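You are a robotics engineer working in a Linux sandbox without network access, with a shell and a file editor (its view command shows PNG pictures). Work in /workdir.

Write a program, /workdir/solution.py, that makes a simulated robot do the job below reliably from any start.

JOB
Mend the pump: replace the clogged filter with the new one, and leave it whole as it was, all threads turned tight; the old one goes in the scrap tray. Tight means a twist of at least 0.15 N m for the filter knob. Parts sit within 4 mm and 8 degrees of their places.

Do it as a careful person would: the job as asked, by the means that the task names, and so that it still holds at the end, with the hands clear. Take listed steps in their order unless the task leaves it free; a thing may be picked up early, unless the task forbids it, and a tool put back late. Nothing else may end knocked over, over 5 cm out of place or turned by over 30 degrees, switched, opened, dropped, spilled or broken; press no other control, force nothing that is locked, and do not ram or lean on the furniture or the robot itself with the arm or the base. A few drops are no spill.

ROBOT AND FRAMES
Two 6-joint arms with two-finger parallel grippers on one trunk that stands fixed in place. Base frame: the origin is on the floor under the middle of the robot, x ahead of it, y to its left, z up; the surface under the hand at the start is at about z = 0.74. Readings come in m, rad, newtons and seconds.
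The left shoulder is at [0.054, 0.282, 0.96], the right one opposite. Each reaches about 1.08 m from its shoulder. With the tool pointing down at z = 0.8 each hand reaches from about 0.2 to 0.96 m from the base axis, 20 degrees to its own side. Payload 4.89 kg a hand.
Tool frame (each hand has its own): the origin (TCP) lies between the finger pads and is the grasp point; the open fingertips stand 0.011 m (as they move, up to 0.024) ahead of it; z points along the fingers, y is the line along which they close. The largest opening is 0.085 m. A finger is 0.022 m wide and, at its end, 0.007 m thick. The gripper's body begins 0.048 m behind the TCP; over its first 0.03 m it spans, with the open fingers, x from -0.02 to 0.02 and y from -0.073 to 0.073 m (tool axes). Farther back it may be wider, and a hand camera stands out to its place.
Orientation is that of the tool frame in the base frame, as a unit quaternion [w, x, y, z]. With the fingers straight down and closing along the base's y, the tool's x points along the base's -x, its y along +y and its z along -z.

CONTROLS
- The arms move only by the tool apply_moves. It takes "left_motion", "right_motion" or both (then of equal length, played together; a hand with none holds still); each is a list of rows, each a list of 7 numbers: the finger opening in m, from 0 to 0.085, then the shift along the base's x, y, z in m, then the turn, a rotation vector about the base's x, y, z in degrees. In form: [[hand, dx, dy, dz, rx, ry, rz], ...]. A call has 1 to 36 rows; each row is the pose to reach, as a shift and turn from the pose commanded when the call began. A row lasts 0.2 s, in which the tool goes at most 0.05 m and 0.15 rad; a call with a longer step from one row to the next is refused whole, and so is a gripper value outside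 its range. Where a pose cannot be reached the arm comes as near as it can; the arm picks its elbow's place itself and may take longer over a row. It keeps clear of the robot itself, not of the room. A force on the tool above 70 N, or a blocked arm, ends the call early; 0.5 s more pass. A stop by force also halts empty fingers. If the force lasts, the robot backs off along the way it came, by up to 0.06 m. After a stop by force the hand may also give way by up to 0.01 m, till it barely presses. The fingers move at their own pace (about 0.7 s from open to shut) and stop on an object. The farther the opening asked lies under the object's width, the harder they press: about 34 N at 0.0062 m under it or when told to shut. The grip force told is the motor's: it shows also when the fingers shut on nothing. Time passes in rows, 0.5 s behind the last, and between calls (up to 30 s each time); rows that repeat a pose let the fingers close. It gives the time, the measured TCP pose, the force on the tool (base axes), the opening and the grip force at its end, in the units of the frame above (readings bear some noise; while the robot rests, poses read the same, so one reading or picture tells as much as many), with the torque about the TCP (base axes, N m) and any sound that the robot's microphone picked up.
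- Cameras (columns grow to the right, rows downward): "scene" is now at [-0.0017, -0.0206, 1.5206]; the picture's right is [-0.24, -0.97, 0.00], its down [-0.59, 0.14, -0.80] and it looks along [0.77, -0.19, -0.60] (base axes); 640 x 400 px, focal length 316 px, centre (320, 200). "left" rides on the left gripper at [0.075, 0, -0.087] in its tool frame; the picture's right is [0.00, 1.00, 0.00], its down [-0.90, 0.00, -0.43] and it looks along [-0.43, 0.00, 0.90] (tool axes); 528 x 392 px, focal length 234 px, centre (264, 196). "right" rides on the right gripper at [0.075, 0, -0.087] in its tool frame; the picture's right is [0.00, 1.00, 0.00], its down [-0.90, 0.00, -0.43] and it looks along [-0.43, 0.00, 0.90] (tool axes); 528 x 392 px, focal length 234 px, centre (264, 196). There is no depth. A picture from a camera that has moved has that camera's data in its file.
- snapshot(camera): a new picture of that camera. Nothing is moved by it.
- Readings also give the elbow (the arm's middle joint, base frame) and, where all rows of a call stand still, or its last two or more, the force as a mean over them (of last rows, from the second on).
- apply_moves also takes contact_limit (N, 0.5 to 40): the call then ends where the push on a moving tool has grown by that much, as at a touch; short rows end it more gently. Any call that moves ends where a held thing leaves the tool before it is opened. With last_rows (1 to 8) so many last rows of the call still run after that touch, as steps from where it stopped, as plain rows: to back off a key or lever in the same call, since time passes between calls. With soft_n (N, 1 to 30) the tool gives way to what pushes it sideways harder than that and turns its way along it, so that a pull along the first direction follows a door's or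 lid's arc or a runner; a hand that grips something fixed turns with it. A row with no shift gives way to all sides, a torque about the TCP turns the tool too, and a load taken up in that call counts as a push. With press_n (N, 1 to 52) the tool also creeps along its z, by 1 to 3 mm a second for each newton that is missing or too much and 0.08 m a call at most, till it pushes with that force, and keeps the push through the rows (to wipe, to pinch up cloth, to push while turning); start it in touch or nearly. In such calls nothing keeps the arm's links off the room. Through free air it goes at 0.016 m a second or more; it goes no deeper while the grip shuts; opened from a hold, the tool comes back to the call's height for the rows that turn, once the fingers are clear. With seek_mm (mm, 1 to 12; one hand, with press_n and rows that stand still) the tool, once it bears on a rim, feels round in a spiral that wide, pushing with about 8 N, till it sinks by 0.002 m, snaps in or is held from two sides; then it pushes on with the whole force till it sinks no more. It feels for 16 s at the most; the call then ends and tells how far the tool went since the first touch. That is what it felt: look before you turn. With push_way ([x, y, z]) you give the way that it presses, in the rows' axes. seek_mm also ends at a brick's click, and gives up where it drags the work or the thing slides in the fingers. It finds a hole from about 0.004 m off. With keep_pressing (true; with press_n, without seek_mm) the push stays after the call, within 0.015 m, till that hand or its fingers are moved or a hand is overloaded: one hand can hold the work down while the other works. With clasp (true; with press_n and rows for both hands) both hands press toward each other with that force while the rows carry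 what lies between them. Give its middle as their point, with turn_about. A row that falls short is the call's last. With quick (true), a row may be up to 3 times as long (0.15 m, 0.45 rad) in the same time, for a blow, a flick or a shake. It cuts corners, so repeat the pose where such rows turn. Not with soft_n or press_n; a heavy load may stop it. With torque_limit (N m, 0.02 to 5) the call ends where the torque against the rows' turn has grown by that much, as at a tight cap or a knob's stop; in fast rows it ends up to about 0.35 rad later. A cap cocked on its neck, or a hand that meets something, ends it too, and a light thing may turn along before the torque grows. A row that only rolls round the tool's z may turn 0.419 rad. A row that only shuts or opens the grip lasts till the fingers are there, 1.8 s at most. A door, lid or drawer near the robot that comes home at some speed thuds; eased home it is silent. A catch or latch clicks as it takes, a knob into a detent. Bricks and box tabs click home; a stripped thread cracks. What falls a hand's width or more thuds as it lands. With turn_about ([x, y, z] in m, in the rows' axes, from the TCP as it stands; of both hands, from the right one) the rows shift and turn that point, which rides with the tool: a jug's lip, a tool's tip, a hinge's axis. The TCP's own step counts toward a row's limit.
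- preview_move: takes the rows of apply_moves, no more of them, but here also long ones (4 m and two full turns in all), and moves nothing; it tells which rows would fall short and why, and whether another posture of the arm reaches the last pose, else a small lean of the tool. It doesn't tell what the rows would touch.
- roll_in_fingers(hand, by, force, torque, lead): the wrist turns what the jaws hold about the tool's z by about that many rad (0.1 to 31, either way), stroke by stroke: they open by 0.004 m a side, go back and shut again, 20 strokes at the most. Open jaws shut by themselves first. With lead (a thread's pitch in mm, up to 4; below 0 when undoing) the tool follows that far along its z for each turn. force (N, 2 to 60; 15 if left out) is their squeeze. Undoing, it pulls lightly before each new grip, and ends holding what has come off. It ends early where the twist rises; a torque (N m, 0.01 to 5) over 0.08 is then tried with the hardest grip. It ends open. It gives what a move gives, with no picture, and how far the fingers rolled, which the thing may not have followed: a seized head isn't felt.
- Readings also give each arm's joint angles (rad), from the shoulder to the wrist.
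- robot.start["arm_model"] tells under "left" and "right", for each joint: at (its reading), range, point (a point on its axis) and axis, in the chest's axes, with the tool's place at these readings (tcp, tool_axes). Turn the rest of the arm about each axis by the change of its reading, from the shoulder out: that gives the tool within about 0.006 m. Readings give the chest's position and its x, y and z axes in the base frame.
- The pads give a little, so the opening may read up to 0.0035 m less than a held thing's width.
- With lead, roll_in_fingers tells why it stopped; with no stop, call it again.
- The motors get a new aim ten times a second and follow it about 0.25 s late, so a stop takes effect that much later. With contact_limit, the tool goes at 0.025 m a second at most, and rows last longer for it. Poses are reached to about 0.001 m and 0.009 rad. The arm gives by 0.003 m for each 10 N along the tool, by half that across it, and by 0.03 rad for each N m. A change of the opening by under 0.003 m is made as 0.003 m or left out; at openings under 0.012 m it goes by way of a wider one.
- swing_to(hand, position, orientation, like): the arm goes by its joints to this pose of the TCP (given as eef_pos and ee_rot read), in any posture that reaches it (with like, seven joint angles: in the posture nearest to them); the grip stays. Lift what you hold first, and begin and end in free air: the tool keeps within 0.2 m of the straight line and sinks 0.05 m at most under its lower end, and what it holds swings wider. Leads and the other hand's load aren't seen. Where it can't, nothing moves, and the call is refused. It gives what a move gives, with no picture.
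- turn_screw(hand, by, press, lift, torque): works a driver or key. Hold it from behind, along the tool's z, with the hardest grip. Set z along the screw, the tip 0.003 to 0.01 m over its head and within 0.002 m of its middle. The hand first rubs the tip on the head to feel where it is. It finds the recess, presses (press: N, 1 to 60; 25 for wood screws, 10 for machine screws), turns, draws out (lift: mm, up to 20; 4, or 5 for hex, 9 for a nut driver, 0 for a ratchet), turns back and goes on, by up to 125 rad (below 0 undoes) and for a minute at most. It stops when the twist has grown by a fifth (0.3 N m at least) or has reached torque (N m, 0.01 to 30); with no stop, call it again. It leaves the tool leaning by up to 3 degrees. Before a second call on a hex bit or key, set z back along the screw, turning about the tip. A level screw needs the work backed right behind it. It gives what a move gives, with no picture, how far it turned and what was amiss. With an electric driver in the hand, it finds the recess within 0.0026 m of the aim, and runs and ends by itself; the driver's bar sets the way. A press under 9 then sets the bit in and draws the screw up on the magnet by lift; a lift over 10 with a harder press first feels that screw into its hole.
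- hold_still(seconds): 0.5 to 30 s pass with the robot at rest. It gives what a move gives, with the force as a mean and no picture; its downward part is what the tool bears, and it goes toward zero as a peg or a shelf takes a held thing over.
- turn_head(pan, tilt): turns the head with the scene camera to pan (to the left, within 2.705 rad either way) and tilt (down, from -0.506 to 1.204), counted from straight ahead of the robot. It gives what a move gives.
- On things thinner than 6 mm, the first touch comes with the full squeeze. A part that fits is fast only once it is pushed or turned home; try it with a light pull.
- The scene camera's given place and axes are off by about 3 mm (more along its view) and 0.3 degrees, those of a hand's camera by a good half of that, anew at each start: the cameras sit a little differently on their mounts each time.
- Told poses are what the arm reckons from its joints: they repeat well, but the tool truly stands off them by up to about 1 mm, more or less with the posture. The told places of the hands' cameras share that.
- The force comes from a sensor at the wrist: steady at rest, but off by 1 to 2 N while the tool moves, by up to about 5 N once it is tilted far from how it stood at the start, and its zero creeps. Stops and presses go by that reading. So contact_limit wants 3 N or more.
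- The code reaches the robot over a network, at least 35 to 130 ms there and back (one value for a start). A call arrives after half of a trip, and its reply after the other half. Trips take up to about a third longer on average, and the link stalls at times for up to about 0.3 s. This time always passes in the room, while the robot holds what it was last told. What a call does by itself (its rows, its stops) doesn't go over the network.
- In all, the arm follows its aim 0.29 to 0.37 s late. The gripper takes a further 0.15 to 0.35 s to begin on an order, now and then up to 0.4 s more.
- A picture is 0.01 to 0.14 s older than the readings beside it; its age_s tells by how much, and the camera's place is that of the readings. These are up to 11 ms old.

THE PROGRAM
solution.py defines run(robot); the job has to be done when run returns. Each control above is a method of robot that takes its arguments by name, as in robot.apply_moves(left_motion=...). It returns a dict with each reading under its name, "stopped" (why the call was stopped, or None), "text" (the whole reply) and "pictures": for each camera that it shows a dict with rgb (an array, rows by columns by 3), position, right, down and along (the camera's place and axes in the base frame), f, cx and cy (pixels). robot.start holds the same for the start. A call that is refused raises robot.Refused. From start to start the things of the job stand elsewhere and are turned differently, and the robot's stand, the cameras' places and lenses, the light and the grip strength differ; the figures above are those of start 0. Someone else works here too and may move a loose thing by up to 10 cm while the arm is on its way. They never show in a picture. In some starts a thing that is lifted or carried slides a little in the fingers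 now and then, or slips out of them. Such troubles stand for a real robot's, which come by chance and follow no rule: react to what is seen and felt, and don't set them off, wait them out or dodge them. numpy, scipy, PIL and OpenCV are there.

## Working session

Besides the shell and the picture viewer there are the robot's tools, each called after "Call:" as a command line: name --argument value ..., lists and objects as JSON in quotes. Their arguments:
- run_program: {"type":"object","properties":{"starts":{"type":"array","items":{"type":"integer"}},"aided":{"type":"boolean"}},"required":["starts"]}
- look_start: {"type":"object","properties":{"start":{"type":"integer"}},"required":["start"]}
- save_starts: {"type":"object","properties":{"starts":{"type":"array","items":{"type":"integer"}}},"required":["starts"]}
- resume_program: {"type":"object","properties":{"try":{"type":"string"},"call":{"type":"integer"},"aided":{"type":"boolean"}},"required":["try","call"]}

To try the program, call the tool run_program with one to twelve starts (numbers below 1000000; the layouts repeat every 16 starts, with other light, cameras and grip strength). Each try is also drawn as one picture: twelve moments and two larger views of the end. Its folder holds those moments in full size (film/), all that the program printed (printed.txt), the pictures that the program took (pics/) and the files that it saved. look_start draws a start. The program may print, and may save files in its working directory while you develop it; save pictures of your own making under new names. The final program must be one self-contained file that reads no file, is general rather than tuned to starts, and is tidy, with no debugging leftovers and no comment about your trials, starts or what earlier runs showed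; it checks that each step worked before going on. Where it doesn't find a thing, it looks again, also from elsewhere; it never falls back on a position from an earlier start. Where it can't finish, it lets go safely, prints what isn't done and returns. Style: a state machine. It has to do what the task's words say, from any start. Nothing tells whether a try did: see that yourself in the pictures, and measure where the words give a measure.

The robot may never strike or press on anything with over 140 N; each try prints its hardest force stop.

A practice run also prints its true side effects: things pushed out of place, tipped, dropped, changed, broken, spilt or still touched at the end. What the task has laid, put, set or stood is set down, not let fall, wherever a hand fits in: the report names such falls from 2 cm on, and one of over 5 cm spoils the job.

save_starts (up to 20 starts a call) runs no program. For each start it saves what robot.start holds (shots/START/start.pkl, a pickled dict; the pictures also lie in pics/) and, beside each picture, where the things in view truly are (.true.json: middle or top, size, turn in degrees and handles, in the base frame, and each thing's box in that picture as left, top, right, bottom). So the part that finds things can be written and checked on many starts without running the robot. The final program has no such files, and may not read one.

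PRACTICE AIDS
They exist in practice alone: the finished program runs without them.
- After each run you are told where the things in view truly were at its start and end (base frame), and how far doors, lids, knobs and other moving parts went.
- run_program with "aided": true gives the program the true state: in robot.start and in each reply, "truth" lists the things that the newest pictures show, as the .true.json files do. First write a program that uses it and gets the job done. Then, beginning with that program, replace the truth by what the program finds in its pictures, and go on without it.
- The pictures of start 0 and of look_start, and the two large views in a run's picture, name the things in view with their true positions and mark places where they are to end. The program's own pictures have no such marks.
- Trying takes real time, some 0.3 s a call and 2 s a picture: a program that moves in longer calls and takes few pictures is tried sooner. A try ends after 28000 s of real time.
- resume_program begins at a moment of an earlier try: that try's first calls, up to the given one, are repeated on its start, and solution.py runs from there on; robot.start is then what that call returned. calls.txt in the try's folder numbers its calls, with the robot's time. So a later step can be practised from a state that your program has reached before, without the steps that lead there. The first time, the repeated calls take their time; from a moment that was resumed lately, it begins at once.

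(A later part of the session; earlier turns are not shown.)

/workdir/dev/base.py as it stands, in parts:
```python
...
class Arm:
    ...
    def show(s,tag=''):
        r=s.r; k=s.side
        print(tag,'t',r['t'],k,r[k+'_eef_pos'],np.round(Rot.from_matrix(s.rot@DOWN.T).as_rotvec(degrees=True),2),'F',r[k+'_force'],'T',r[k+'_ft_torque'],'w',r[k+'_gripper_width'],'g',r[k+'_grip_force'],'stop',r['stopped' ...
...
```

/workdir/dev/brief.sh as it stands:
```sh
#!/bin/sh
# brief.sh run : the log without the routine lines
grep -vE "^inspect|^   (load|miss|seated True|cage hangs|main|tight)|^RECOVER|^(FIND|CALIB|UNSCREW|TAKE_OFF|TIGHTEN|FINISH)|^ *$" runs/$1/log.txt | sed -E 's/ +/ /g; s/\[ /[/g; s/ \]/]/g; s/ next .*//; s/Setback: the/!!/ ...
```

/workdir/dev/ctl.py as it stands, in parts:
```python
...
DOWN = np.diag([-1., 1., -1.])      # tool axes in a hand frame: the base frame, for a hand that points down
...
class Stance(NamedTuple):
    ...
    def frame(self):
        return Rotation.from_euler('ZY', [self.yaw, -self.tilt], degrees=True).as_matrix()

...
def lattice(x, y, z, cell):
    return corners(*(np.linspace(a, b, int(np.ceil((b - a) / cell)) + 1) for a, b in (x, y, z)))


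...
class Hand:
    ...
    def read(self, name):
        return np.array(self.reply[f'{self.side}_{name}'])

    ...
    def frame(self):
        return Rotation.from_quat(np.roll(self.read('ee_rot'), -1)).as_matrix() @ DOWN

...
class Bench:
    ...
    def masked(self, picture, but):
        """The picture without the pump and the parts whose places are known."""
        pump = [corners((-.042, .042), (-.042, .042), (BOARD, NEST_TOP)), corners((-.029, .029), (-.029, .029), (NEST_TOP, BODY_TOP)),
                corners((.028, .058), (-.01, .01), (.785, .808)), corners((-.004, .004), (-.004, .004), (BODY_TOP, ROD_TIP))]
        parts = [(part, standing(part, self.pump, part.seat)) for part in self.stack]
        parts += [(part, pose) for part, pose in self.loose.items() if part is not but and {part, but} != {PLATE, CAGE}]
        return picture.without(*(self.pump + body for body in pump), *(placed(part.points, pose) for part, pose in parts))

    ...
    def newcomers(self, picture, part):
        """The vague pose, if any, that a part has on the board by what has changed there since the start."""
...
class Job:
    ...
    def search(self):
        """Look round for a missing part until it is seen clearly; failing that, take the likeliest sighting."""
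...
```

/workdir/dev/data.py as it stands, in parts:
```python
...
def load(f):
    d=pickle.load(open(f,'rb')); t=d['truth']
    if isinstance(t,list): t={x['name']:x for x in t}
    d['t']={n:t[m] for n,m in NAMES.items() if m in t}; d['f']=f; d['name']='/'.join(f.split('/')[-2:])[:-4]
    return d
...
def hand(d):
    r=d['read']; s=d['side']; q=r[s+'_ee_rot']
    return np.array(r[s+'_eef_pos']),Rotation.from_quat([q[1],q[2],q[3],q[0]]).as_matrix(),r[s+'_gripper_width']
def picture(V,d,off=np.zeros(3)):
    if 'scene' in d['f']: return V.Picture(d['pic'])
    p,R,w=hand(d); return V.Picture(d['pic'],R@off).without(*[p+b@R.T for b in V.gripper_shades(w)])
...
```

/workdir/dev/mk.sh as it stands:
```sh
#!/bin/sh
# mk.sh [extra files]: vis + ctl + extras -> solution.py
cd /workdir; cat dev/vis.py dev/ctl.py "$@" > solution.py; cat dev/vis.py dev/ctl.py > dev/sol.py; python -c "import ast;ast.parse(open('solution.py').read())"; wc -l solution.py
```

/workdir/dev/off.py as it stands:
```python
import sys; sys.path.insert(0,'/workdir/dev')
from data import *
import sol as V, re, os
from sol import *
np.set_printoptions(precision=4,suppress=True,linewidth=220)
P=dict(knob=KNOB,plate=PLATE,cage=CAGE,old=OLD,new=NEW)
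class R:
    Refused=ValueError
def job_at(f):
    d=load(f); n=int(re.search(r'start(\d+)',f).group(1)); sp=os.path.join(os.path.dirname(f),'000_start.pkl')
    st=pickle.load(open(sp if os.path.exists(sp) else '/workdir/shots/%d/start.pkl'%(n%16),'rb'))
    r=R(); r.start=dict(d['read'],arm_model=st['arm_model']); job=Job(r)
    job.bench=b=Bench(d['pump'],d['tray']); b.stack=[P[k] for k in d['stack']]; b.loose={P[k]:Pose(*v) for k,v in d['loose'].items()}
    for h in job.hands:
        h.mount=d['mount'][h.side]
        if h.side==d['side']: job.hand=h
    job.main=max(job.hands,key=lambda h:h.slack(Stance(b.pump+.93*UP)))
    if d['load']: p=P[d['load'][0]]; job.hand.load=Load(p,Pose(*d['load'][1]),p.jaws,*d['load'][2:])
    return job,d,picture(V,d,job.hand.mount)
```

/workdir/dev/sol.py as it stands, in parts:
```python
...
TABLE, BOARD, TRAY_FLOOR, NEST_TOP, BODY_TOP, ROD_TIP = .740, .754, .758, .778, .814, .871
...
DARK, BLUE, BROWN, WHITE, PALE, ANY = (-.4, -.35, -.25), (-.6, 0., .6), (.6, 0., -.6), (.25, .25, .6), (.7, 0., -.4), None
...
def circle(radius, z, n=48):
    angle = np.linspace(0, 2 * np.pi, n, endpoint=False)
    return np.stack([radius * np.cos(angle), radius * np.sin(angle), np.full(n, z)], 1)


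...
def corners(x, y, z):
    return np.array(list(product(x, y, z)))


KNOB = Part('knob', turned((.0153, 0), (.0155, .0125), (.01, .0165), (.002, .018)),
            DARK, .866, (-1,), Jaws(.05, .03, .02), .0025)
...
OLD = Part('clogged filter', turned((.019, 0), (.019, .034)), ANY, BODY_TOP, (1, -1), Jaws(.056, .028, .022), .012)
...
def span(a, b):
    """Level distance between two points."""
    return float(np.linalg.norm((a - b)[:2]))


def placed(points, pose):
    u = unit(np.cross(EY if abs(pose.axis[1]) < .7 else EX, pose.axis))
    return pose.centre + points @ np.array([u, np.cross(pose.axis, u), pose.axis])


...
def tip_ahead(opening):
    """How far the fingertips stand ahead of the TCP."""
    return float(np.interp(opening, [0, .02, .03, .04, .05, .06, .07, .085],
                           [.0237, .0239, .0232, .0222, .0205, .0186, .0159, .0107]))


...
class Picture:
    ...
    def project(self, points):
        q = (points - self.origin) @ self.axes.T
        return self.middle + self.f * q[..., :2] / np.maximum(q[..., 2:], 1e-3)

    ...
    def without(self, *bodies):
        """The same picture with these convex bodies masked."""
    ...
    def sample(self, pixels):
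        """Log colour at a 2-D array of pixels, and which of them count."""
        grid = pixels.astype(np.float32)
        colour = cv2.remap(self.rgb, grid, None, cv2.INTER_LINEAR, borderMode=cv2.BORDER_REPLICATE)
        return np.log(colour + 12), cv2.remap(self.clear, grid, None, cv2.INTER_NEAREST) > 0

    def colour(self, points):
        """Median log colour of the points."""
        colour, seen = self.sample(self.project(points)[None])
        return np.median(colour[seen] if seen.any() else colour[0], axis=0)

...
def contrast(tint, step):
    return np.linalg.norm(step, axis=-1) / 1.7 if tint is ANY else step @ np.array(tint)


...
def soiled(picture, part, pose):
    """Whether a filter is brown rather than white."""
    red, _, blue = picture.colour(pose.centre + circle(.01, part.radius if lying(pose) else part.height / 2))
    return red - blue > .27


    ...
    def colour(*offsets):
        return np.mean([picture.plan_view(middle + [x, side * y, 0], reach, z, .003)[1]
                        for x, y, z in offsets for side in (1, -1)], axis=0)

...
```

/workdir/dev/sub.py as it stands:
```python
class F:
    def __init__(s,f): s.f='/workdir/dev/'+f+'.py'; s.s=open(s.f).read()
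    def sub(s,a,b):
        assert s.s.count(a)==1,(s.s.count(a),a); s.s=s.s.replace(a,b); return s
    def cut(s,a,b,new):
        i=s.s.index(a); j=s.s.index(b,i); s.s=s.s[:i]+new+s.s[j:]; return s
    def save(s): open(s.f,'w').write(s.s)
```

View /tmp/a.png

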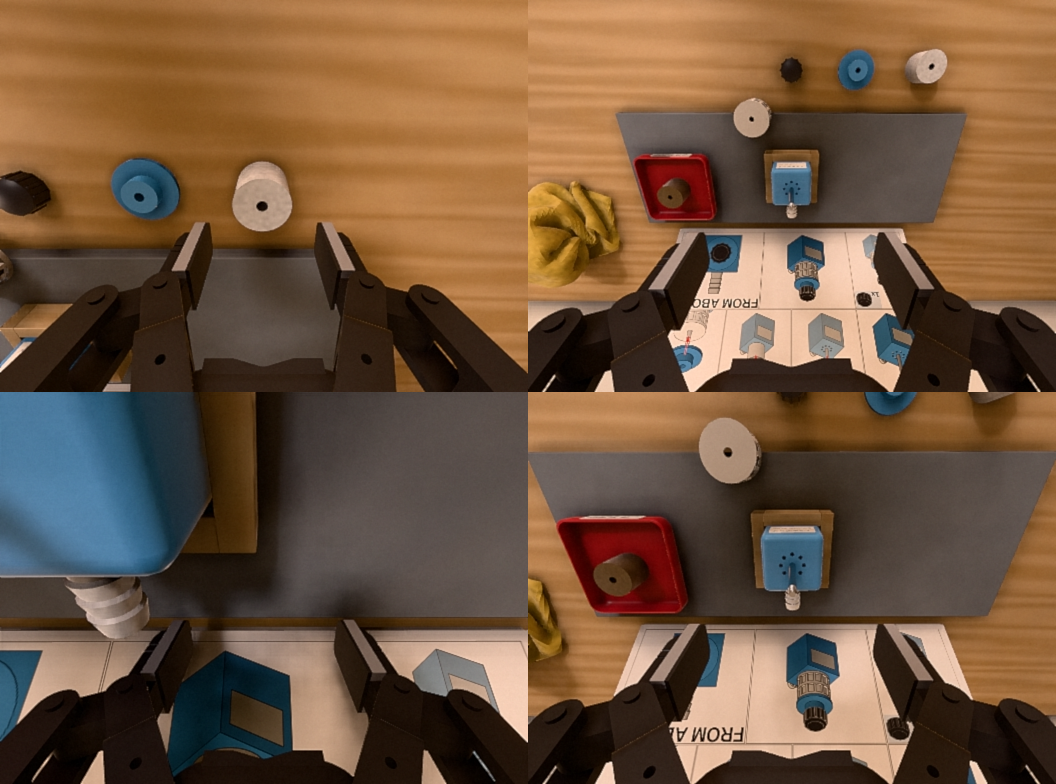

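```bash
cd /workdir && cat dev/data.py | cut -c1-200; cat > /tmp/t14.py <<'E'
import sys; sys.path.insert(0,'/workdir/dev')
from off import *
import glob, collections
rows=[]
for r in sorted(glob.glob('/workdir/runs/0[12]*_start*')):
    for f in sorted(glob.glob(r+'/[0-9]*_*.pkl')):
        if not re.search('(inspect|search|fetch|finish|scrap)\.pkl',f): continue
        try: job,d,pic=job_at(f)
        except Exception as e: continue
        b=job.bench; m=b.masked(pic,None)
        pts=b.pump+corners(np.linspace(-.085,.085,12),np.linspace(-.11,.25,24),[BOARD]); c,seen=m.sample(m.project(pts)[None])
        board=np.median(c[seen],0) if seen.sum()>10 else np.full(3,np.nan)
        h=job.hand; tool=h.frame@DOWN; w=float(h.read('gripper_width')); tip=tip_ahead(w)
        pad=pic.colour(h.position+corners([.011],[w/2+.0012,-w/2-.0012],np.linspace(tip-.03,tip-.006,6))@tool.T)
        body=pic.colour(h.position+corners([.02],np.linspace(-.02,.02,9),[-.05,-.052])@tool.T)
        for k in ('old','new'):
            t=d['t'].get(k)
            if not t or t['tilt'] not in (0,180): continue
            cen=np.array(t['centre']); top=cen+circle(.01,.017)
            if span(cen,b.pump)<.01 and any(x in d['stack'] for x in('cage','plate')): continue
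            if d['load'] or not pic.sample(pic.project(top)[None])[1].all(): continue
            rows.append((r[-11:],d['side'],k,os.path.basename(f),pic.colour(top),board,pad,body))
pickle.dump(rows,open('/tmp/cols.pkl','wb')); print(len(rows))
E
dev/mk.sh >/dev/null; python /tmp/t14.py 2>&1 | tail -3
```

```text
import pickle,glob,numpy as np
NAMES = {'knob': 'filter knob', 'plate': 'filter end plate', 'cage': 'filter cage', 'old': 'clogged filter', 'new': 'new filter', 'tray': 'scrap tray', 'pump': 'bath water pump'}
RUNS=sorted(glob.glob('/workdir/runs/008_*')+glob.glob('/workdir/runs/012_*'))
def load(f):
    d=pickle.load(open(f,'rb')); t=d['truth']
    if isinstance(t,list): t={x['name']:x for x in t}
    d['t']={n:t[m] for n,m in NAMES.items() if m in t}; d['f']=f; d['name']='/'.join(f.split('/')[-2:])[:-4]
    return d
def each(pat,runs=None):
    for r in runs or RUNS:
        for f in sorted(glob.glob(r+'/*'+pat+'.pkl')): yield load(f)
def proj(p,X):
    c=np.asarray(X,float)-p['position']; z=c@p['along']
    return np.stack([p['cx']+p['f']*(c@p['right'])/z,p['cy']+p['f']*(c@p['down'])/z],-1)
from scipy.spatial.transform import Rotation
def hand(d):
    r=d['read']; s=d['side']; q=r[s+'_ee_rot']
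    return np.array(r[s+'_eef_pos']),Rotation.from_quat([q[1],q[2],q[3],q[0]]).as_matrix(),r[s+'_gripper_width']
def picture(V,d,off=np.zeros(3)):
    if 'scene' in d['f']: return V.Picture(d['pic'])
    p,R,w=hand(d); return V.Picture(d['pic'],R@off).without(*[p+b@R.T for b in V.gripper_shades(w)])
def draw(V,d,pic,items,half=50,sc=3,text='',at=None):
    import cv2
    from PIL import Image, ImageDraw
    c=pic.project(items[0][1].centre if at is None else at); x0,y0=int(c[0]-half),int(c[1]-half)
    rgb=d['pic']['rgb'].astype(float); rgb=255*(rgb/255)**.75; rgb[pic.clear==0]=rgb[pic.clear==0]*.7+[0,50,0]
    im=Image.fromarray(rgb.clip(0,255).astype(np.uint8)).crop((x0,y0,x0+2*half,y0+2*half)).resize((int(2*half*sc),)*2,Image.BICUBIC); D=ImageDraw.Draw(im)
    for part,pose in items:
        pts,_=V.outline(pic,V.placed(part.points,pose),60)
        pts=np.vstack([pts,V.end_ring(pic,part,pose,.0035)[::5]])
        for u,v in (pic.project(pts)-[x0,y0]+.5)*sc: D.rectangle((u-.5,v-.5,u+.5,v+.5),fill=(255,0,255))
    D.text((2,2),d['name'][4:]+'\n'+text,fill=(255,255,0)); return im
def sheet(ims,cols,out):
    from PIL import Image
    w=ims[0].width; h=ims[0].height; W=Image.new('RGB',(w*cols,h*((len(ims)+cols-1)//cols)))
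    for k,i in enumerate(ims): W.paste(i,((k%cols)*w,(k//cols)*h))
    W.save(out)
/tmp/t14.py:7: SyntaxWarning: invalid escape sequence '\.'
  if not re.search('(inspect|search|fetch|finish|scrap)\.pkl',f): continue
2385
```

```bash
cd /workdir && cat > /tmp/t15.py <<'E'
import pickle,numpy as np,collections
rows=pickle.load(open('/tmp/cols.pkl','rb'))
def q(v): v=np.array(v); v=v[np.isfinite(v)]; return len(v),np.percentile(v,[0,.5,2,50,98,99.5,100]).round(2)
rb=lambda c:c[0]-c[2]
for name,f in dict(rb=lambda r:rb(r[4]),rb_board=lambda r:rb(r[4])-rb(r[5]),rb_pad=lambda r:rb(r[4])-rb(r[6]),rb_body=lambda r:rb(r[4])-rb(r[7]),blue=lambda r:r[4][2],blue_board=lambda r:r[4][2]-r[5][2],blue_pad=lambda r:r[4][2]-r[6][2],blue_body=lambda r:r[4][2]-r[7][2],
   mix=lambda r:rb(r[4])-.4*(r[4][2]-4.6)).items():
    print(name); 
    for k in('old','new'): print('  ',k,*q([f(r) for r in rows if r[2]==k]))
g=collections.defaultdict(lambda:collections.defaultdict(list))
for r in rows: g[r[0][-2:]+r[1][0]][r[2]].append(r[4]); g[r[0][-2:]+r[1][0]]['b'].append(r[5])
L=[(k,*[np.nanmedian(v[x],0) for x in('old','new','b')]) for k,v in g.items() if v['old'] and v['new']]
for k,o,n,b in sorted(L,key=lambda x:rb(x[2]))[:4]+sorted(L,key=lambda x:rb(x[2]))[-4:]: print(k,'rb %.2f %.2f %.2f'%(rb(o),rb(n),rb(b)),'blue %.2f %.2f %.2f'%(o[2],n[2],b[2]))
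print(len(L))
E
python /tmp/t15.py
```

```text
rb
   old 900 [-0.81 -0.36  0.32  0.66  1.15  1.24  1.38]
   new 1485 [-0.14 -0.12 -0.11  0.03  0.24  0.26  0.31]
rb_board
   old 874 [-0.79 -0.45  0.52  0.72  1.15  1.2   1.28]
   new 1380 [-0.13 -0.05 -0.01  0.1   0.17  0.18  0.2 ]
rb_pad
   old 900 [-0.93 -0.49  0.12  0.52  0.94  1.03  1.09]
   new 1485 [-0.75 -0.7  -0.67 -0.18 -0.01  0.02  0.08]
rb_body
   old 900 [-0.96 -0.55 -0.23  0.56  1.02  1.21  2.02]
   new 1485 [-1.59 -1.36 -0.86 -0.14  0.12  0.24  1.24]
blue
   old 900 [2.6  2.75 2.94 3.8  4.33 4.99 5.21]
   new 1485 [4.14 4.36 4.62 5.24 5.49 5.53 5.56]
blue_board
   old 874 [-1.41 -1.33 -1.2  -0.66 -0.29  0.61  0.76]
   new 1380 [0.05 0.24 0.35 0.58 0.96 1.01 1.43]
blue_pad
   old 900 [-2.   -1.59 -1.28 -0.44  0.54  0.74  0.84]
   new 1485 [-0.19  0.32  0.39  1.14  2.4   2.45  2.48]
blue_body
   old 900 [-2.2  -2.15 -1.91 -1.22 -0.3   0.01  0.45]
   new 1485 [-0.64 -0.35 -0.25  0.59  1.57  2.    2.35]
mix
   old 900 [-0.97 -0.56  0.46  0.99  1.79  1.9   2.09]
   new 1485 [-0.43 -0.42 -0.4  -0.25  0.11  0.19  0.39]
24l rb 0.48 -0.11 -0.25 blue 4.02 5.28 4.72
40l rb 0.62 -0.11 -0.22 blue 3.65 5.10 4.51
28l rb 0.53 -0.05 -0.15 blue 4.05 5.29 4.72
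34r rb 0.56 -0.04 -0.08 blue 3.78 5.15 4.34
t3r rb 0.49 0.12 -0.09 blue 4.15 4.85 4.69
14r rb 0.67 0.14 0.03 blue 4.06 5.19 4.63
42r rb 0.79 0.20 0.14 blue 3.80 4.94 4.32
49r rb 0.88 0.25 0.25 blue 3.78 5.12 4.31
34
```

```bash
cd /workdir/dev && python - <<'E'
from sub import F
f=F('vis')
f.sub('''    def sample(self, pixels):
''','''    def balanced(self, points):
        """The same picture without its colour cast, if enough of these grey points show."""
        colour, seen = self.sample(self.project(points)[None])
        other = copy.copy(self)
        if seen.sum() > 20:
            grey = np.median(colour[seen], axis=0)
            other.rgb = (self.rgb + BLACK) * np.exp(grey.mean() - grey) - BLACK
        return other

    def sample(self, pixels):
''')
f.sub("np.log(colour + 12)","np.log(colour + BLACK)")
f.sub("# Weights on the step","BLACK = 12      # added to pixel values before their logarithm is taken\n# Weights on the step")
f.sub("return red - blue > .27","return red - blue > .36")
f.sub('''def novelty(picture, before, part, middle, reach):
    """Points over the board, and how much each looks like the middle of a part that an earlier picture lacks."""''',
'''def novelty(picture, before, part, middle, reach, grey):
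    """Points over the grey board, and how much each looks like the middle of a part that an earlier picture lacks."""''')
f.sub('''    change = cv2.GaussianBlur(contrast(part.tint or BROWN, now - then), (0, 0), 1.)
''','''    change = np.minimum(*(contrast(part.tint or BROWN, now - ground) for ground in (then, grey)))
    change = cv2.GaussianBlur(change.astype(np.float32), (0, 0), 1.)
''')
f.save()
f=F('ctl')
f.sub('''    def in_tray(self, place, room=.05):''','''    @property
    def bare_board(self):
        return self.pump + lattice((-.085, .085), (-.11, .25), (BOARD, BOARD), .015)

    def in_tray(self, place, room=.05):''')
f.sub('''        return picture.without(*(self.pump + body for body in pump), *(placed(part.points, pose) for part, pose in parts))
''','''        picture = picture.without(*(self.pump + body for body in pump), *(placed(part.points, pose) for part, pose in parts))
        return picture.balanced(self.bare_board)
''')
f.sub('''        points, likeness = novelty(self.masked(picture, part), self.before, part, self.pump, .29)
        x, y, _ = np.abs(points - self.pump).transpose(2, 0, 1)
        edge = .005 if part is KNOB else part.radius
        free = (x < .095 + edge) & (y < .26 + edge) & (np.maximum(x, y) > .054)
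''','''        picture = self.masked(picture, part)
        points, likeness = novelty(picture, self.before, part, self.pump, .29, picture.colour(self.bare_board))
        x, y, _ = (points - self.pump).transpose(2, 0, 1)
        edge = .005 if part is KNOB else part.radius
        free = (-.095 - edge < x) & (x < .095) & (abs(y) < .26 + edge) & (np.maximum(abs(x), abs(y)) > .054)
''')
f.sub("return [OLD if soiled(picture, OLD,","return [OLD if soiled(picture.balanced(self.bare_board), OLD,")
f.save()
E
cd ..; dev/mk.sh; ls shots | tr '\n' ' '; cat /tmp/t11.py | cut -c1-200
cat > /tmp/t13.py <<'E'
import sys; sys.path.insert(0,'/workdir/dev')
from off import *
import glob
for r in sorted(glob.glob('/workdir/runs/02[2358]_*')):
    j0,d0,p0=job_at(sorted(glob.glob(r+'/*_unscrew.pkl'))[0]); ref=j0.bench.masked(p0,KNOB); last=None; out=[]
    for f in sorted(glob.glob(r+'/*_search.pkl'))[1:]:
        job,d,pic=job_at(f); b=job.bench; b.before=ref
        if np.linalg.norm(pic.origin-p0.origin)>.01: continue
        k=[k for k in ('old','new','cage','plate','knob') if k not in d['stack'] and k not in d['loose']][0]
        c=np.array(d['t'][k]['centre'])
        if last is not None and span(last,c)<.002: continue
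        last=c; ps=b.newcomers(pic,P[k]); on=(abs(c-b.pump)[:2]<(.11,.27)).all() and c[2]>.7
        out.append('%s%s:%s'%(k,'*'*int(on),'%.0f'%(span(ps[0].centre,c)*1e3) if ps else '-'))
    print(r[-11:],*out)
E
python /tmp/t13.py
```

```text
1403 solution.py
0 1 10 11 12 13 14 15 2 3 4 5 6 7 8 9 import sys; sys.path.insert(0,'/workdir/dev')
from data import *
import sol as V, time
from sol import *
np.set_printoptions(precision=1,suppress=True,linewidth=250,floatmode='fixed',sign=' ')
cal=pickle.load(open('/tmp/cal.pkl','rb')); PART=dict(knob=KNOB,plate=PLATE,cage=CAGE,old=OLD,new=NEW); A={}; ims=[]
for n,pats in dict(new=['001_survey','new_near','end2x'],knob=['knob_parked','knob_near','knob_lost*'],plate=['plate_near','plate_lost2'],cage=['cage_near'],old=['old_parked','end2']).items():
  for pat in pats:
    for d in each(pat):
        if 'scene' in d['f']: continue
        side,off,p=cal[d['f'].rsplit('/',1)[0]]; part=PART[n]
        pic=picture(V,d,off*(d['side']==side)); b=Bench(p,p+[.02,-.185,0]); c=np.array(d['t'][n]['centre'])
        b.stack=[PART[k] for k in PART if span(np.array(d['t'][k]['centre']),p)<.01]
        b.loose={PART[k]:Pose(np.array(d['t'][k]['centre']),UP) for k in PART if PART[k] not in b.stack}
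        t=time.time(); r=b.sightings(pic,part,*((p,.68) if 'scene' in d['f'] else (c+[.01,.013,0],.16 if 'surv' not in pat else .32))); t=time.time()-t
        s,pose=r[0] if r else (0,Pose(c*0,UP)); nxt=max([s2 for s2,q in r if q.axis@pose.axis<.9 or span(q.centre,pose.centre)>.01]+[0]); e=np.linalg.norm(pose.centre-c)*1e3
        ok=e<(15 if 'scene' in d['f'] else 4) and (abs(np.degrees(np.arccos(pose.axis[2]))-d['t'][n]['tilt'])<10 or 'scene' in d['f'])
        far=max([s2 for s2,q in r if span(q.centre,c)>.025]+[0])
        if ok: A.setdefault((n,pat),[]).append([s,s-nxt,far,e,t])
        if not ok or 'lost' in pat or s<.6:
            print(d['name'],n,'%.2f next %.2f'%(s,nxt),(pose.centre-c)*1e3,pose.axis,d['t'][n]['tilt'])
            if r: ims.append(draw(V,d,pic,[(part,pose)],40,2.5,'%.2f'%s))
np.set_printoptions(precision=2)
for k,a in A.items(): a=np.array(a); print(k,len(a),a.min(0),a.max(0))
sheet(ims[:24],8,'/workdir/m1.png')
022_start34 knob:- plate:-
022_start35 cage*:6 plate*:2
022_start37 knob:- plate:- plate*:7
022_start38 knob*:9 knob*:8 plate*:3
022_start39 knob*:8 knob*:9 plate:-
022_start40 cage:- plate:-
022_start41 plate:- plate:9 knob*:1
022_start42 knob*:1 cage:- plate:-
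023_start35 plate*:4 plate*:3 knob*:9
023_start37 plate*:3 plate*:4 plate*:3 plate*:3 plate:3 plate:3
023_start43 knob*:2 plate:-
023_start44 knob*:1 new*:8 new*:3 plate*:2
025_start35 plate*:3 knob*:2 knob:-
025_start37 knob*:2 cage:3 plate:- plate:- knob*:3
028_start45 plate*:3 cage*:1 plate:13
028_start46 plate*:2 cage:-
028_start47 cage:- new*:17
028_start48 old*:5
028_start49 cage*:4 new:- new:-
028_start50 plate:- cage:- new*:2
```

```bash
cd /workdir && python /tmp/t11.py 2>&1 | tail -14 | cut -c1-160; dev/mk.sh dev/log.py
```

```text
012_start2/012_knob_lost2 knob 0.86 next 0.78 [ 0.7 -0.0  0.5] [ 1.0 -0.2  0.0] 85
012_start2/013_knob_lost3 knob 0.74 next 0.73 [ 0.5 -0.0  0.5] [ 1.0 -0.2  0.0] 85
008_start14/017_plate_lost2 plate 0.84 next 0.44 [ 0.2  1.1  0.0] [ 0.0  0.0 -1.0] 180
012_start6/017_plate_lost2 plate 0.01 next 0.00 [ 65.6  32.5 -98.0] [ 0.0  0.0  1.0] 0
('new', '001_survey') 16 [ 0.97  0.16  0.23  0.12  1.01] [ 1.08  0.50  0.41  1.57  1.48]
('new', 'new_near') 13 [ 0.84  0.42  0.00  0.04  0.52] [ 1.09  0.85  0.54  2.84  0.77]
('knob', 'knob_parked') 14 [ 0.89  0.39  0.07  0.15  0.59] [ 1.00  0.47  0.21  0.94  0.77]
('knob', 'knob_near') 14 [ 0.16  0.02  0.09  0.21  0.62] [ 1.00  0.47  0.28  1.63  1.03]
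('knob', 'knob_lost*') 5 [ 0.74  0.01  0.14  0.71  0.56] [ 0.96  0.18  0.33  1.88  0.77]
('plate', 'plate_near') 12 [ 1.04  0.29  0.01  0.30  0.17] [ 1.09  0.82  0.13  1.17  0.38]
('plate', 'plate_lost2') 1 [ 0.84  0.40  0.15  1.16  0.28] [ 0.84  0.40  0.15  1.16  0.28]
('cage', 'cage_near') 8 [ 1.02  0.39  0.31  0.04  0.91] [ 1.05  0.40  0.47  1.22  1.00]
('old', 'old_parked') 12 [ 1.06  0.59  0.25  0.30  0.69] [ 1.08  0.70  0.48  2.62  1.00]
('old', 'end2') 12 [ 1.01  0.40  0.41  0.37  0.75] [ 1.06  0.46  0.53  3.03  1.15]
1477 solution.py
```

Call:
run_program --starts '[49,51,52,53,54,55,56,57,58,59,60,61]' --aided true

```text
start 49: the program ran to its end; ended at 550 s after 158 calls; force stops 0; side effects: none; picture: runs/029_start49/film.png
truly, at the start (base frame, m): new filter middle [0.816, 0.189, 0.771], turned -90.0 degrees; filter cage middle [0.781, -0.03, 0.833], turned -90.0 degrees; filter end plate middle [0.781, -0.03, 0.859], turned -90.0 degrees; filter knob middle [0.781, -0.03, 0.875], turned -90.0 degrees; clogged filter middle [0.781, -0.03, 0.831], turned -90.0 degrees; pump scrap top [0.801, -0.215, 0.758], turned -90.0 degrees; bath water pump middle [0.795, -0.03, 0.812], turned -90.0 degrees
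truly, at the end (base frame, m): new filter middle [0.78, -0.031, 0.831], turned -89.0 degrees; filter cage middle [0.781, -0.031, 0.833], turned -91.0 degrees; filter end plate middle [0.781, -0.031, 0.859], turned -90.0 degrees; filter knob middle [0.781, -0.03, 0.875], turned -104.0 degrees; clogged filter middle [0.804, -0.217, 0.775], turned -89.0 degrees; pump scrap top [0.801, -0.215, 0.758], turned -90.0 degrees
0 setbacks 0 drops; The pump is mended and the clogged filter is in the scrap tr

start 51: the program ran to its end; ended at 632 s after 188 calls; force stops 0; side effects: none; picture: runs/029_start51/film.png
truly, at the start (base frame, m): new filter middle [0.896, 0.093, 0.771], turned 16.0 degrees; filter cage middle [0.831, -0.03, 0.833], turned -90.0 degrees; filter end plate middle [0.831, -0.03, 0.859], turned -90.0 degrees; filter knob middle [0.831, -0.03, 0.875], turned -90.0 degrees; clogged filter middle [0.831, -0.03, 0.831], turned -90.0 degrees; pump scrap top [0.851, -0.215, 0.758], turned -90.0 degrees; scrap tray middle [0.851, -0.215, 0.765], turned -90.0 degrees
truly, at the end (base frame, m): new filter middle [0.83, -0.031, 0.831], turned 22.0 degrees; filter cage middle [0.831, -0.03, 0.833], turned -89.0 degrees; filter end plate middle [0.831, -0.029, 0.859], turned -90.0 degrees; filter knob middle [0.831, -0.03, 0.875], turned -101.0 degrees; clogged filter middle [0.852, -0.217, 0.775], turned -89.0 degrees; pump scrap top [0.851, -0.215, 0.758], turned -90.0 degrees
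0 setbacks 0 drops; The pump is mended and the clogged filter is in the scrap tr

start 52: the program ran to its end; ended at 560 s after 156 calls; force stops 0; side effects: none; picture: runs/029_start52/film.png
truly, at the start (base frame, m): new filter middle [0.837, 0.256, 0.771], turned -136.0 degrees; filter cage middle [0.781, 0.07, 0.833], turned -90.0 degrees; filter end plate middle [0.781, 0.07, 0.859], turned -90.0 degrees; filter knob middle [0.781, 0.07, 0.875], turned -90.0 degrees; clogged filter middle [0.781, 0.07, 0.831], turned -90.0 degrees; pump scrap top [0.801, -0.115, 0.758], turned -90.0 degrees
truly, at the end (base frame, m): new filter middle [0.781, 0.07, 0.831], turned -137.0 degrees; filter cage middle [0.782, 0.069, 0.833], turned -91.0 degrees; filter end plate middle [0.782, 0.069, 0.859], turned -91.0 degrees; filter knob middle [0.781, 0.07, 0.875], turned -103.0 degrees; clogged filter middle [0.806, -0.119, 0.775], turned -87.0 degrees; pump scrap top [0.801, -0.115, 0.758], turned -90.0 degrees
0 setbacks 0 drops; The pump is mended and the clogged filter is in the scrap tr

start 53: the program ran to its end; ended at 497 s after 136 calls; force stops 0; side effects: none; picture: runs/029_start53/film.png
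truly, at the start (base frame, m): new filter middle [0.805, -0.094, 0.771], turned 103.0 degrees; filter cage middle [0.731, -0.03, 0.833], turned -90.0 degrees; filter end plate middle [0.731, -0.03, 0.859], turned -90.0 degrees; filter knob middle [0.731, -0.03, 0.875], turned -90.0 degrees; clogged filter middle [0.731, -0.03, 0.831], turned -90.0 degrees; pump scrap top [0.751, -0.215, 0.758], turned -90.0 degrees; scrap tray middle [0.751, -0.215, 0.765], turned -90.0 degrees; bath water pump middle [0.745, -0.03, 0.812], turned -90.0 degrees; slate service board middle [0.731, -0.03, 0.759], turned -90.0 degrees
truly, at the end (base frame, m): new filter middle [0.731, -0.03, 0.831], turned -167.0 degrees; filter cage middle [0.731, -0.031, 0.833], turned -91.0 degrees; filter end plate middle [0.731, -0.031, 0.859], turned -91.0 degrees; filter knob middle [0.731, -0.03, 0.875], turned -97.0 degrees; clogged filter middle [0.756, -0.215, 0.775], turned -88.0 degrees; pump scrap top [0.751, -0.215, 0.758], turned -90.0 degrees
0 setbacks 0 drops; The pump is mended and the clogged filter is in the scrap tr

start 54: the program ran to its end; ended at 617 s after 192 calls; force stops 0; side effects: none; picture: runs/029_start54/film.png
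truly, at the start (base frame, m): new filter middle [0.853, 0.223, 0.771], turned 165.0 degrees; filter cage middle [0.831, 0.02, 0.833], turned -90.0 degrees; filter end plate middle [0.831, 0.02, 0.859], turned -90.0 degrees; filter knob middle [0.831, 0.02, 0.875], turned -90.0 degrees; clogged filter middle [0.831, 0.02, 0.831], turned -90.0 degrees; pump scrap top [0.851, -0.165, 0.758], turned -90.0 degrees
truly, at the end (base frame, m): new filter middle [0.831, 0.02, 0.831], turned 157.0 degrees; filter cage middle [0.831, 0.02, 0.833], turned -89.0 degrees; filter end plate middle [0.831, 0.02, 0.859], turned -89.0 degrees; filter knob middle [0.831, 0.02, 0.875], turned -95.0 degrees; clogged filter middle [0.856, -0.165, 0.775], turned -78.0 degrees; pump scrap top [0.851, -0.165, 0.758], turned -90.0 degrees
0 setbacks 0 drops; The pump is mended and the clogged filter is in the scrap tr

start 55: the program ran to its end; ended at 630 s after 188 calls; force stops 0; side effects: none; picture: runs/029_start55/film.png
truly, at the start (base frame, m): new filter middle [0.811, 0.199, 0.771], turned -117.0 degrees; filter cage middle [0.781, 0.02, 0.833], turned -90.0 degrees; filter end plate middle [0.781, 0.02, 0.859], turned -90.0 degrees; filter knob middle [0.781, 0.02, 0.875], turned -90.0 degrees; pump scrap top [0.801, -0.165, 0.758], turned -90.0 degrees; bath water pump middle [0.795, 0.02, 0.812], turned -90.0 degrees; scrap tray middle [0.801, -0.165, 0.765], turned -90.0 degrees; slate service board middle [0.781, 0.02, 0.759], turned -90.0 degrees
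truly, at the end (base frame, m): new filter middle [0.781, 0.02, 0.831], turned -114.0 degrees; filter cage middle [0.781, 0.02, 0.833], turned -91.0 degrees; filter end plate middle [0.781, 0.02, 0.859], turned -85.0 degrees; filter knob middle [0.781, 0.02, 0.875], turned -101.0 degrees; clogged filter middle [0.801, -0.167, 0.775], turned -88.0 degrees; pump scrap top [0.801, -0.165, 0.758], turned -90.0 degrees
0 setbacks 0 drops; The pump is mended and the clogged filter is in the scrap tr

start 56: the program ran to its end; ended at 584 s after 174 calls; force stops 0; side effects: none; picture: runs/029_start56/film.png
truly, at the start (base frame, m): new filter middle [0.894, 0.153, 0.771], turned -143.0 degrees; filter cage middle [0.831, 0.02, 0.833], turned -90.0 degrees; filter end plate middle [0.831, 0.02, 0.859], turned -90.0 degrees; filter knob middle [0.831, 0.02, 0.875], turned -90.0 degrees; clogged filter middle [0.831, 0.02, 0.831], turned -90.0 degrees; pump scrap top [0.851, -0.165, 0.758], turned -90.0 degrees; scrap tray middle [0.851, -0.165, 0.765], turned -90.0 degrees; small yellow t-shirt middle [0.949, -0.401, 0.772], its own corners (two of the hem, then the upper outer ends) [[0.87, -0.406, 0.741], [0.942, -0.397, 0.741], [0.998, -0.499, 0.741], [0.894, -0.324, 0.741]], the middle of its top edge [1.033, -0.423, 0.745], 20% lying open; bath water pump middle [0.845, 0.02, 0.812], turned -90.0 degrees
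truly, at the end (base frame, m): new filter middle [0.831, 0.019, 0.831], turned -152.0 degrees; filter cage middle [0.831, 0.021, 0.833], turned -91.0 degrees; filter end plate middle [0.832, 0.02, 0.859], turned -89.0 degrees; filter knob middle [0.831, 0.02, 0.875], turned -125.0 degrees; clogged filter middle [0.858, -0.167, 0.776], turned -90.0 degrees; pump scrap top [0.851, -0.165, 0.758], turned -90.0 degrees
1 setbacks 0 drops; The pump is mended and the clogged filter is in the scrap tr

start 57: the program ran to its end; ended at 577 s after 156 calls; force stops 0; side effects: none; picture: runs/029_start57/film.png
truly, at the start (base frame, m): new filter middle [0.819, 0.04, 0.771], turned 85.0 degrees; filter cage middle [0.781, -0.03, 0.833], turned -90.0 degrees; filter end plate middle [0.781, -0.03, 0.859], turned -90.0 degrees; filter knob middle [0.781, -0.03, 0.875], turned -90.0 degrees; pump scrap top [0.801, -0.215, 0.758], turned -90.0 degrees; scrap tray middle [0.801, -0.215, 0.765], turned -90.0 degrees
truly, at the end (base frame, m): new filter middle [0.781, -0.031, 0.831], turned -174.0 degrees; filter cage middle [0.782, -0.031, 0.833], turned -89.0 degrees; filter end plate middle [0.781, -0.029, 0.859], turned -82.0 degrees; filter knob middle [0.781, -0.03, 0.875], turned -96.0 degrees; clogged filter middle [0.805, -0.219, 0.775], turned -89.0 degrees; pump scrap top [0.801, -0.215, 0.758], turned -90.0 degrees
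0 setbacks 0 drops; The pump is mended and the clogged filter is in the scrap tr

start 58: the program ran to its end; ended at 522 s after 146 calls; force stops 0; side effects: none; picture: runs/029_start58/film.png
truly, at the start (base frame, m): new filter middle [0.805, 0.042, 0.771], turned -112.0 degrees; filter cage middle [0.731, -0.03, 0.833], turned -90.0 degrees; filter end plate middle [0.731, -0.03, 0.859], turned -90.0 degrees; filter knob middle [0.731, -0.03, 0.875], turned -90.0 degrees; clogged filter middle [0.731, -0.03, 0.831], turned -90.0 degrees; pump scrap top [0.751, -0.215, 0.758], turned -90.0 degrees; bath water pump middle [0.745, -0.03, 0.812], turned -90.0 degrees; slate service board middle [0.731, -0.03, 0.759], turned -90.0 degrees
truly, at the end (base frame, m): new filter middle [0.731, -0.03, 0.831], turned -24.0 degrees; filter cage middle [0.731, -0.03, 0.833], turned -90.0 degrees; filter end plate middle [0.731, -0.03, 0.859], turned -90.0 degrees; filter knob middle [0.731, -0.03, 0.875], turned -92.0 degrees; clogged filter middle [0.755, -0.216, 0.775], turned -89.0 degrees; pump scrap top [0.751, -0.215, 0.758], turned -90.0 degrees
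0 setbacks 0 drops; The pump is mended and the clogged filter is in the scrap tr

start 59: the program ran to its end; ended at 505 s after 265 calls; force stops 0; side effects: pump body tipped; pump body was pushed out of place; picture: runs/029_start59/film.png
truly, at the start (base frame, m): new filter middle [0.852, 0.291, 0.771], turned -99.0 degrees; filter cage middle [0.781, 0.12, 0.833], turned -90.0 degrees; filter end plate middle [0.781, 0.12, 0.859], turned -90.0 degrees; filter knob middle [0.781, 0.12, 0.875], turned -90.0 degrees; clogged filter middle [0.781, 0.12, 0.831], turned -90.0 degrees; pump scrap top [0.801, -0.065, 0.758], turned -90.0 degrees; scrap tray middle [0.801, -0.065, 0.765], turned -90.0 degrees; bath water pump middle [0.795, 0.12, 0.812], turned -90.0 degrees
truly, at the end (base frame, m): new filter middle [0.852, 0.291, 0.771], turned -99.0 degrees; filter cage middle [0.631, 0.209, 0.759], turned -89.0 degrees; filter end plate middle [0.631, 0.209, 0.785], turned -89.0 degrees; filter knob middle [0.633, 0.121, 0.749], turned -90.0 degrees; clogged filter middle [0.629, 0.029, 0.757], turned -96.0 degrees; pump scrap top [0.801, -0.065, 0.758], turned -90.0 degrees
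26 setbacks 0 drops; Giving up: too many setbacks. Not done: scrapping the clogge

start 60: the program ran to its end; ended at 642 s after 189 calls; force stops 0; side effects: none; picture: runs/029_start60/film.png
truly, at the start (base frame, m): new filter middle [0.858, 0.143, 0.771], turned -100.0 degrees; filter cage middle [0.781, 0.02, 0.833], turned -90.0 degrees; filter end plate middle [0.781, 0.02, 0.859], turned -90.0 degrees; filter knob middle [0.781, 0.02, 0.875], turned -90.0 degrees; clogged filter middle [0.781, 0.02, 0.831], turned -90.0 degrees; pump scrap top [0.801, -0.165, 0.758], turned -90.0 degrees; scrap tray middle [0.801, -0.165, 0.765], turned -90.0 degrees; bath water pump middle [0.795, 0.02, 0.812], turned -90.0 degrees; slate service board middle [0.781, 0.02, 0.759], turned -90.0 degrees
truly, at the end (base frame, m): new filter middle [0.781, 0.021, 0.831], turned -103.0 degrees; filter cage middle [0.78, 0.02, 0.833], turned -91.0 degrees; filter end plate middle [0.781, 0.02, 0.859], turned -91.0 degrees; filter knob middle [0.781, 0.02, 0.875], turned -98.0 degrees; clogged filter middle [0.805, -0.169, 0.775], turned -89.0 degrees; pump scrap top [0.801, -0.165, 0.758], turned -90.0 degrees
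0 setbacks 0 drops; The pump is mended and the clogged filter is in the scrap tr

start 61: the program ran to its end; ended at 599 s after 185 calls; force stops 0; side effects: none; picture: runs/029_start61/film.png
truly, at the start (base frame, m): new filter middle [0.838, 0.16, 0.771], turned -4.0 degrees; filter cage middle [0.781, -0.03, 0.833], turned -90.0 degrees; filter end plate middle [0.781, -0.03, 0.859], turned -90.0 degrees; filter knob middle [0.781, -0.03, 0.875], turned -90.0 degrees; clogged filter middle [0.781, -0.03, 0.831], turned -90.0 degrees; pump scrap top [0.801, -0.215, 0.758], turned -90.0 degrees; scrap tray middle [0.801, -0.215, 0.765], turned -90.0 degrees; bath water pump middle [0.795, -0.03, 0.812], turned -90.0 degrees
truly, at the end (base frame, m): new filter middle [0.781, -0.031, 0.831], turned -2.0 degrees; filter cage middle [0.781, -0.03, 0.833], turned -91.0 degrees; filter end plate middle [0.781, -0.03, 0.859], turned -91.0 degrees; filter knob middle [0.781, -0.03, 0.875], turned -102.0 degrees; clogged filter middle [0.805, -0.217, 0.775], turned -89.0 degrees; pump scrap top [0.801, -0.215, 0.758], turned -90.0 degrees
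0 setbacks 0 drops; The pump is mended and the clogged filter is in the scrap tr
```

```bash
cd /workdir && sed -n '/TAKE_OFF/,$p' runs/029_start59/log.txt | head -32 | cut -c1-170; echo; dev/brief.sh 029_start56 | grep -B3 -A8 '!!' | cut -c1-110
```

```text
TAKE_OFF #34 t195 p13 
   hold plate left yaw 0 tilt 0 0.026 48.8 [  0.4715   0.8565 -21.4   ] err [0.6 0.9 0. ] tilt 0
   load p15 shift 0.4   err [0.5 0.8 0.3] tilt 0
   load p16 shift 0.4   err [1.  0.9 0.1] tilt 0
PARK #43 t208 p16 end plate
   cage hangs True
   #46 t222 apply  the force on the tool changed by as much as was  [0.6314, 0.2095, 0.8066] [0.2, 0.0, 0.8]
inspect p18 ['old'] [0.7813 0.1202] err [0.3 0.2 0. ] tilt 0
TAKE_OFF #50 t228 p18 
   hold old left yaw 0 tilt 0 0.0273 29.8 [  0.11     1.4421 -19.7   ] err [0.7 1.3 0. ] tilt 0
   load p20 shift 0.3   err [ 0.1  1.7 -0.2] tilt 0
   load p21 shift 0.3   err [ 0.2  1.6 -0.3] tilt 1
SCRAP #59 t241 p21 clogged filter
   #60 t243 apply  the force on the tool changed by as much as was  [0.7844, 0.1062, 0.9223] [0.8, 0.7, -0.6]
Setback: the hand did not get where it was sent
RECOVER #60 t243 p21 clogged filter
PARK #61 t245 p21 clogged filter
   #63 t259 apply  the force on the tool changed by as much as was  [0.6313, 0.0285, 0.7809] [0.3, -0.2, 0.7]
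   #64 t260 apply  the force on the tool changed by as much as was  [0.6313, 0.0286, 0.7809] [0.7, -0.1, 0.7]
Setback: the pump was not made out
RECOVER #72 t269 p24 
Setback: the pump was not made out
RECOVER #80 t279 p27 
Setback: the pump was not made out
RECOVER #88 t289 p30 
Setback: the pump was not made out
RECOVER #96 t298 p33 
Setback: the pump was not made out
RECOVER #104 t308 p36 
Setback: the pump was not made out
RECOVER #112 t318 p39 
Setback: the pump was not made out

SCRAP clogged filter
PARK clogged filter
 #60 t250 apply the held thing left the tool; the commanded pose [0.7248, -0.0439, 0.8057] [0.9, -0.1, 0.3]
!! clogged filter slipped out of the fingers
SEARCH clogged filter
 sight p23 old 0.70 [0.701 -0.032 0.759] [0.99 -0.13 0.] err [0.4 2.4 1.] tilt 90
 hidden p23 [0.717 -0.021 0.757] err [15.9 13.1 -1.] tilt 90
SCRAP 
 sight p25 old 0.94 [0.7 -0.035 0.759] [0.99 -0.15 0.] err [-1. -0.9 1.] tilt 90
 sight p26 old 0.98 [0.7 -0.035 0.759] [0.99 -0.15 0.] err [-0.9 -0.9 1.] tilt 90
 hold old right yaw -8 tilt 0 0.0256 24.0 [-1.7133 0.0572 -16.1937] err [-2.1 0.8 1.] tilt 90
 #85 t304 apply the force on the tool changed by as much as was [0.8578, -0.1672, 0.793] [-0.1, 0.0, 1.1]
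```

View /workdir/runs/029_start59/film.png

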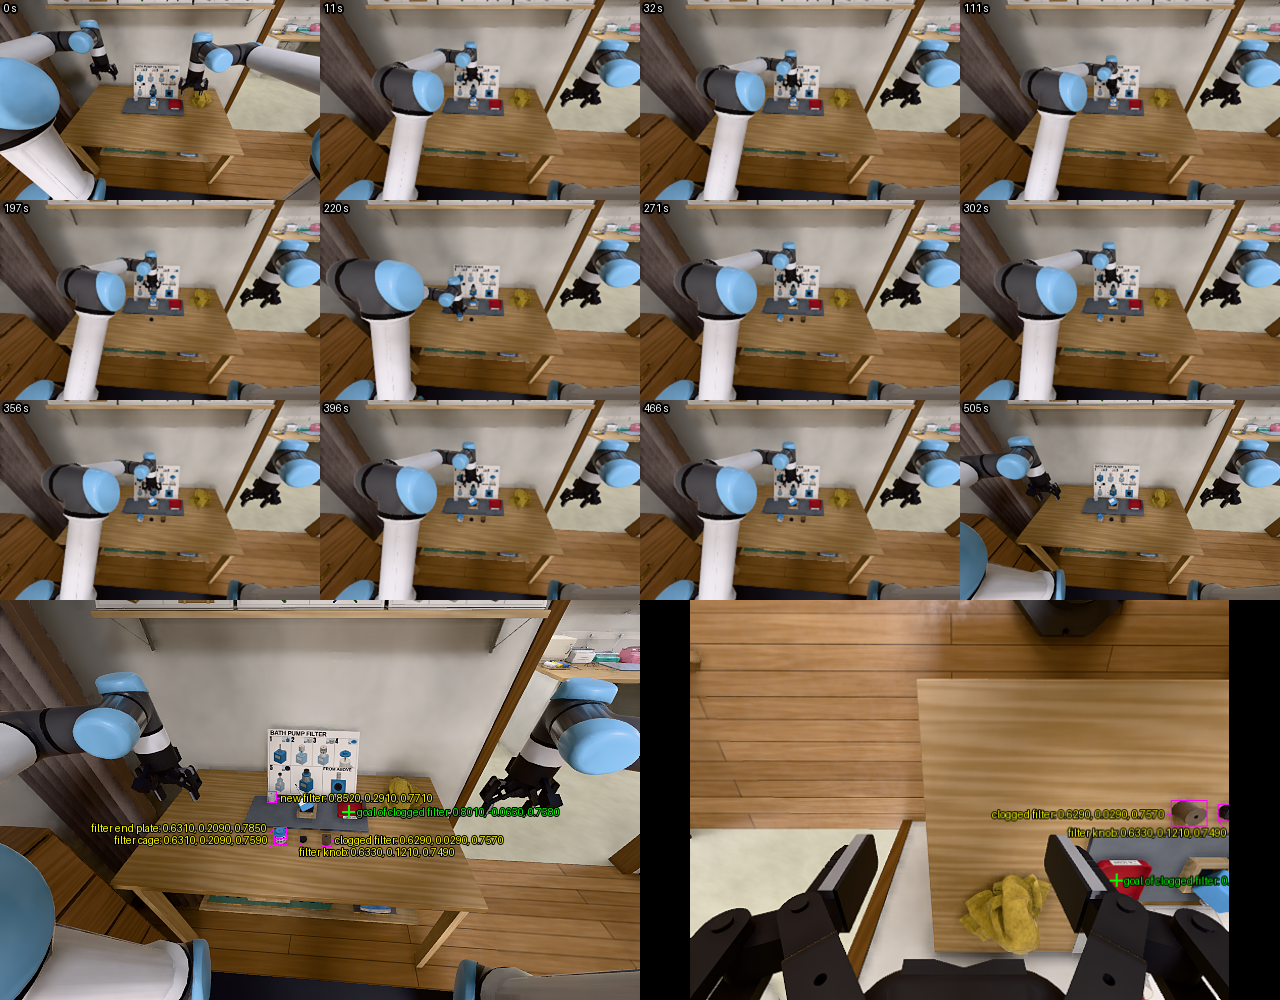

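```bash
cd /workdir && python - <<'E'
import pickle,glob,numpy as np
from PIL import Image
ims=[]
for n in (18,19,20,21,22,23):
    f=glob.glob('runs/029_start59/%03d_*.pkl'%n)[0]; d=pickle.load(open(f,'rb')); r=d['read']; t=d['truth']
    print(f[-18:],d['call'],r['left_eef_pos'],r['left_force'],r['left_gripper_width'],r['left_grip_force'],'pump',t['bath water pump']['centre'],t['bath water pump']['tilt'],'old',t['clogged filter']['centre'],t['clogged filter']['tilt'])
    ims.append(d['pic']['rgb'][40:392,88:440])
Image.fromarray(np.vstack([np.hstack(ims[:3]),np.hstack(ims[3:])])).save('/tmp/a.png')
E
```

```text
59/018_inspect.pkl 50 [0.7813, 0.1205, 0.9295] [0.1, 0.2, -0.2] 0.0853 0.0 pump [0.795, 0.12, 0.812] 0 old [0.781, 0.119, 0.831] 0
9/019_take_off.pkl 55 [0.7816, 0.1199, 0.8507] [0.4, -0.2, 2.8] 0.0273 29.8 pump [0.795, 0.12, 0.812] 0 old [0.781, 0.12, 0.831] 0
9/020_take_off.pkl 57 [0.781, 0.1203, 0.8615] [0.3, 0.1, -0.8] 0.0273 29.8 pump [0.795, 0.12, 0.812] 0 old [0.781, 0.12, 0.842] 0
9/021_take_off.pkl 59 [0.7811, 0.1202, 0.9174] [-0.1, 0.0, -2.6] 0.0273 30.4 pump [0.794, 0.12, 0.836] 1 old [0.781, 0.12, 0.898] 1
59/022_inspect.pkl 68 [0.781, 0.1204, 0.9292] [0.0, -0.6, -0.1] 0.0853 0.0 pump [0.814, 0.139, 0.818] 42 old [0.629, 0.029, 0.757] 0
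59/023_inspect.pkl 70 [0.7617, 0.1201, 0.9499] [0.3, -0.2, -0.2] 0.0853 0.1 pump [0.814, 0.139, 0.818] 42 old [0.629, 0.029, 0.757] 0
```

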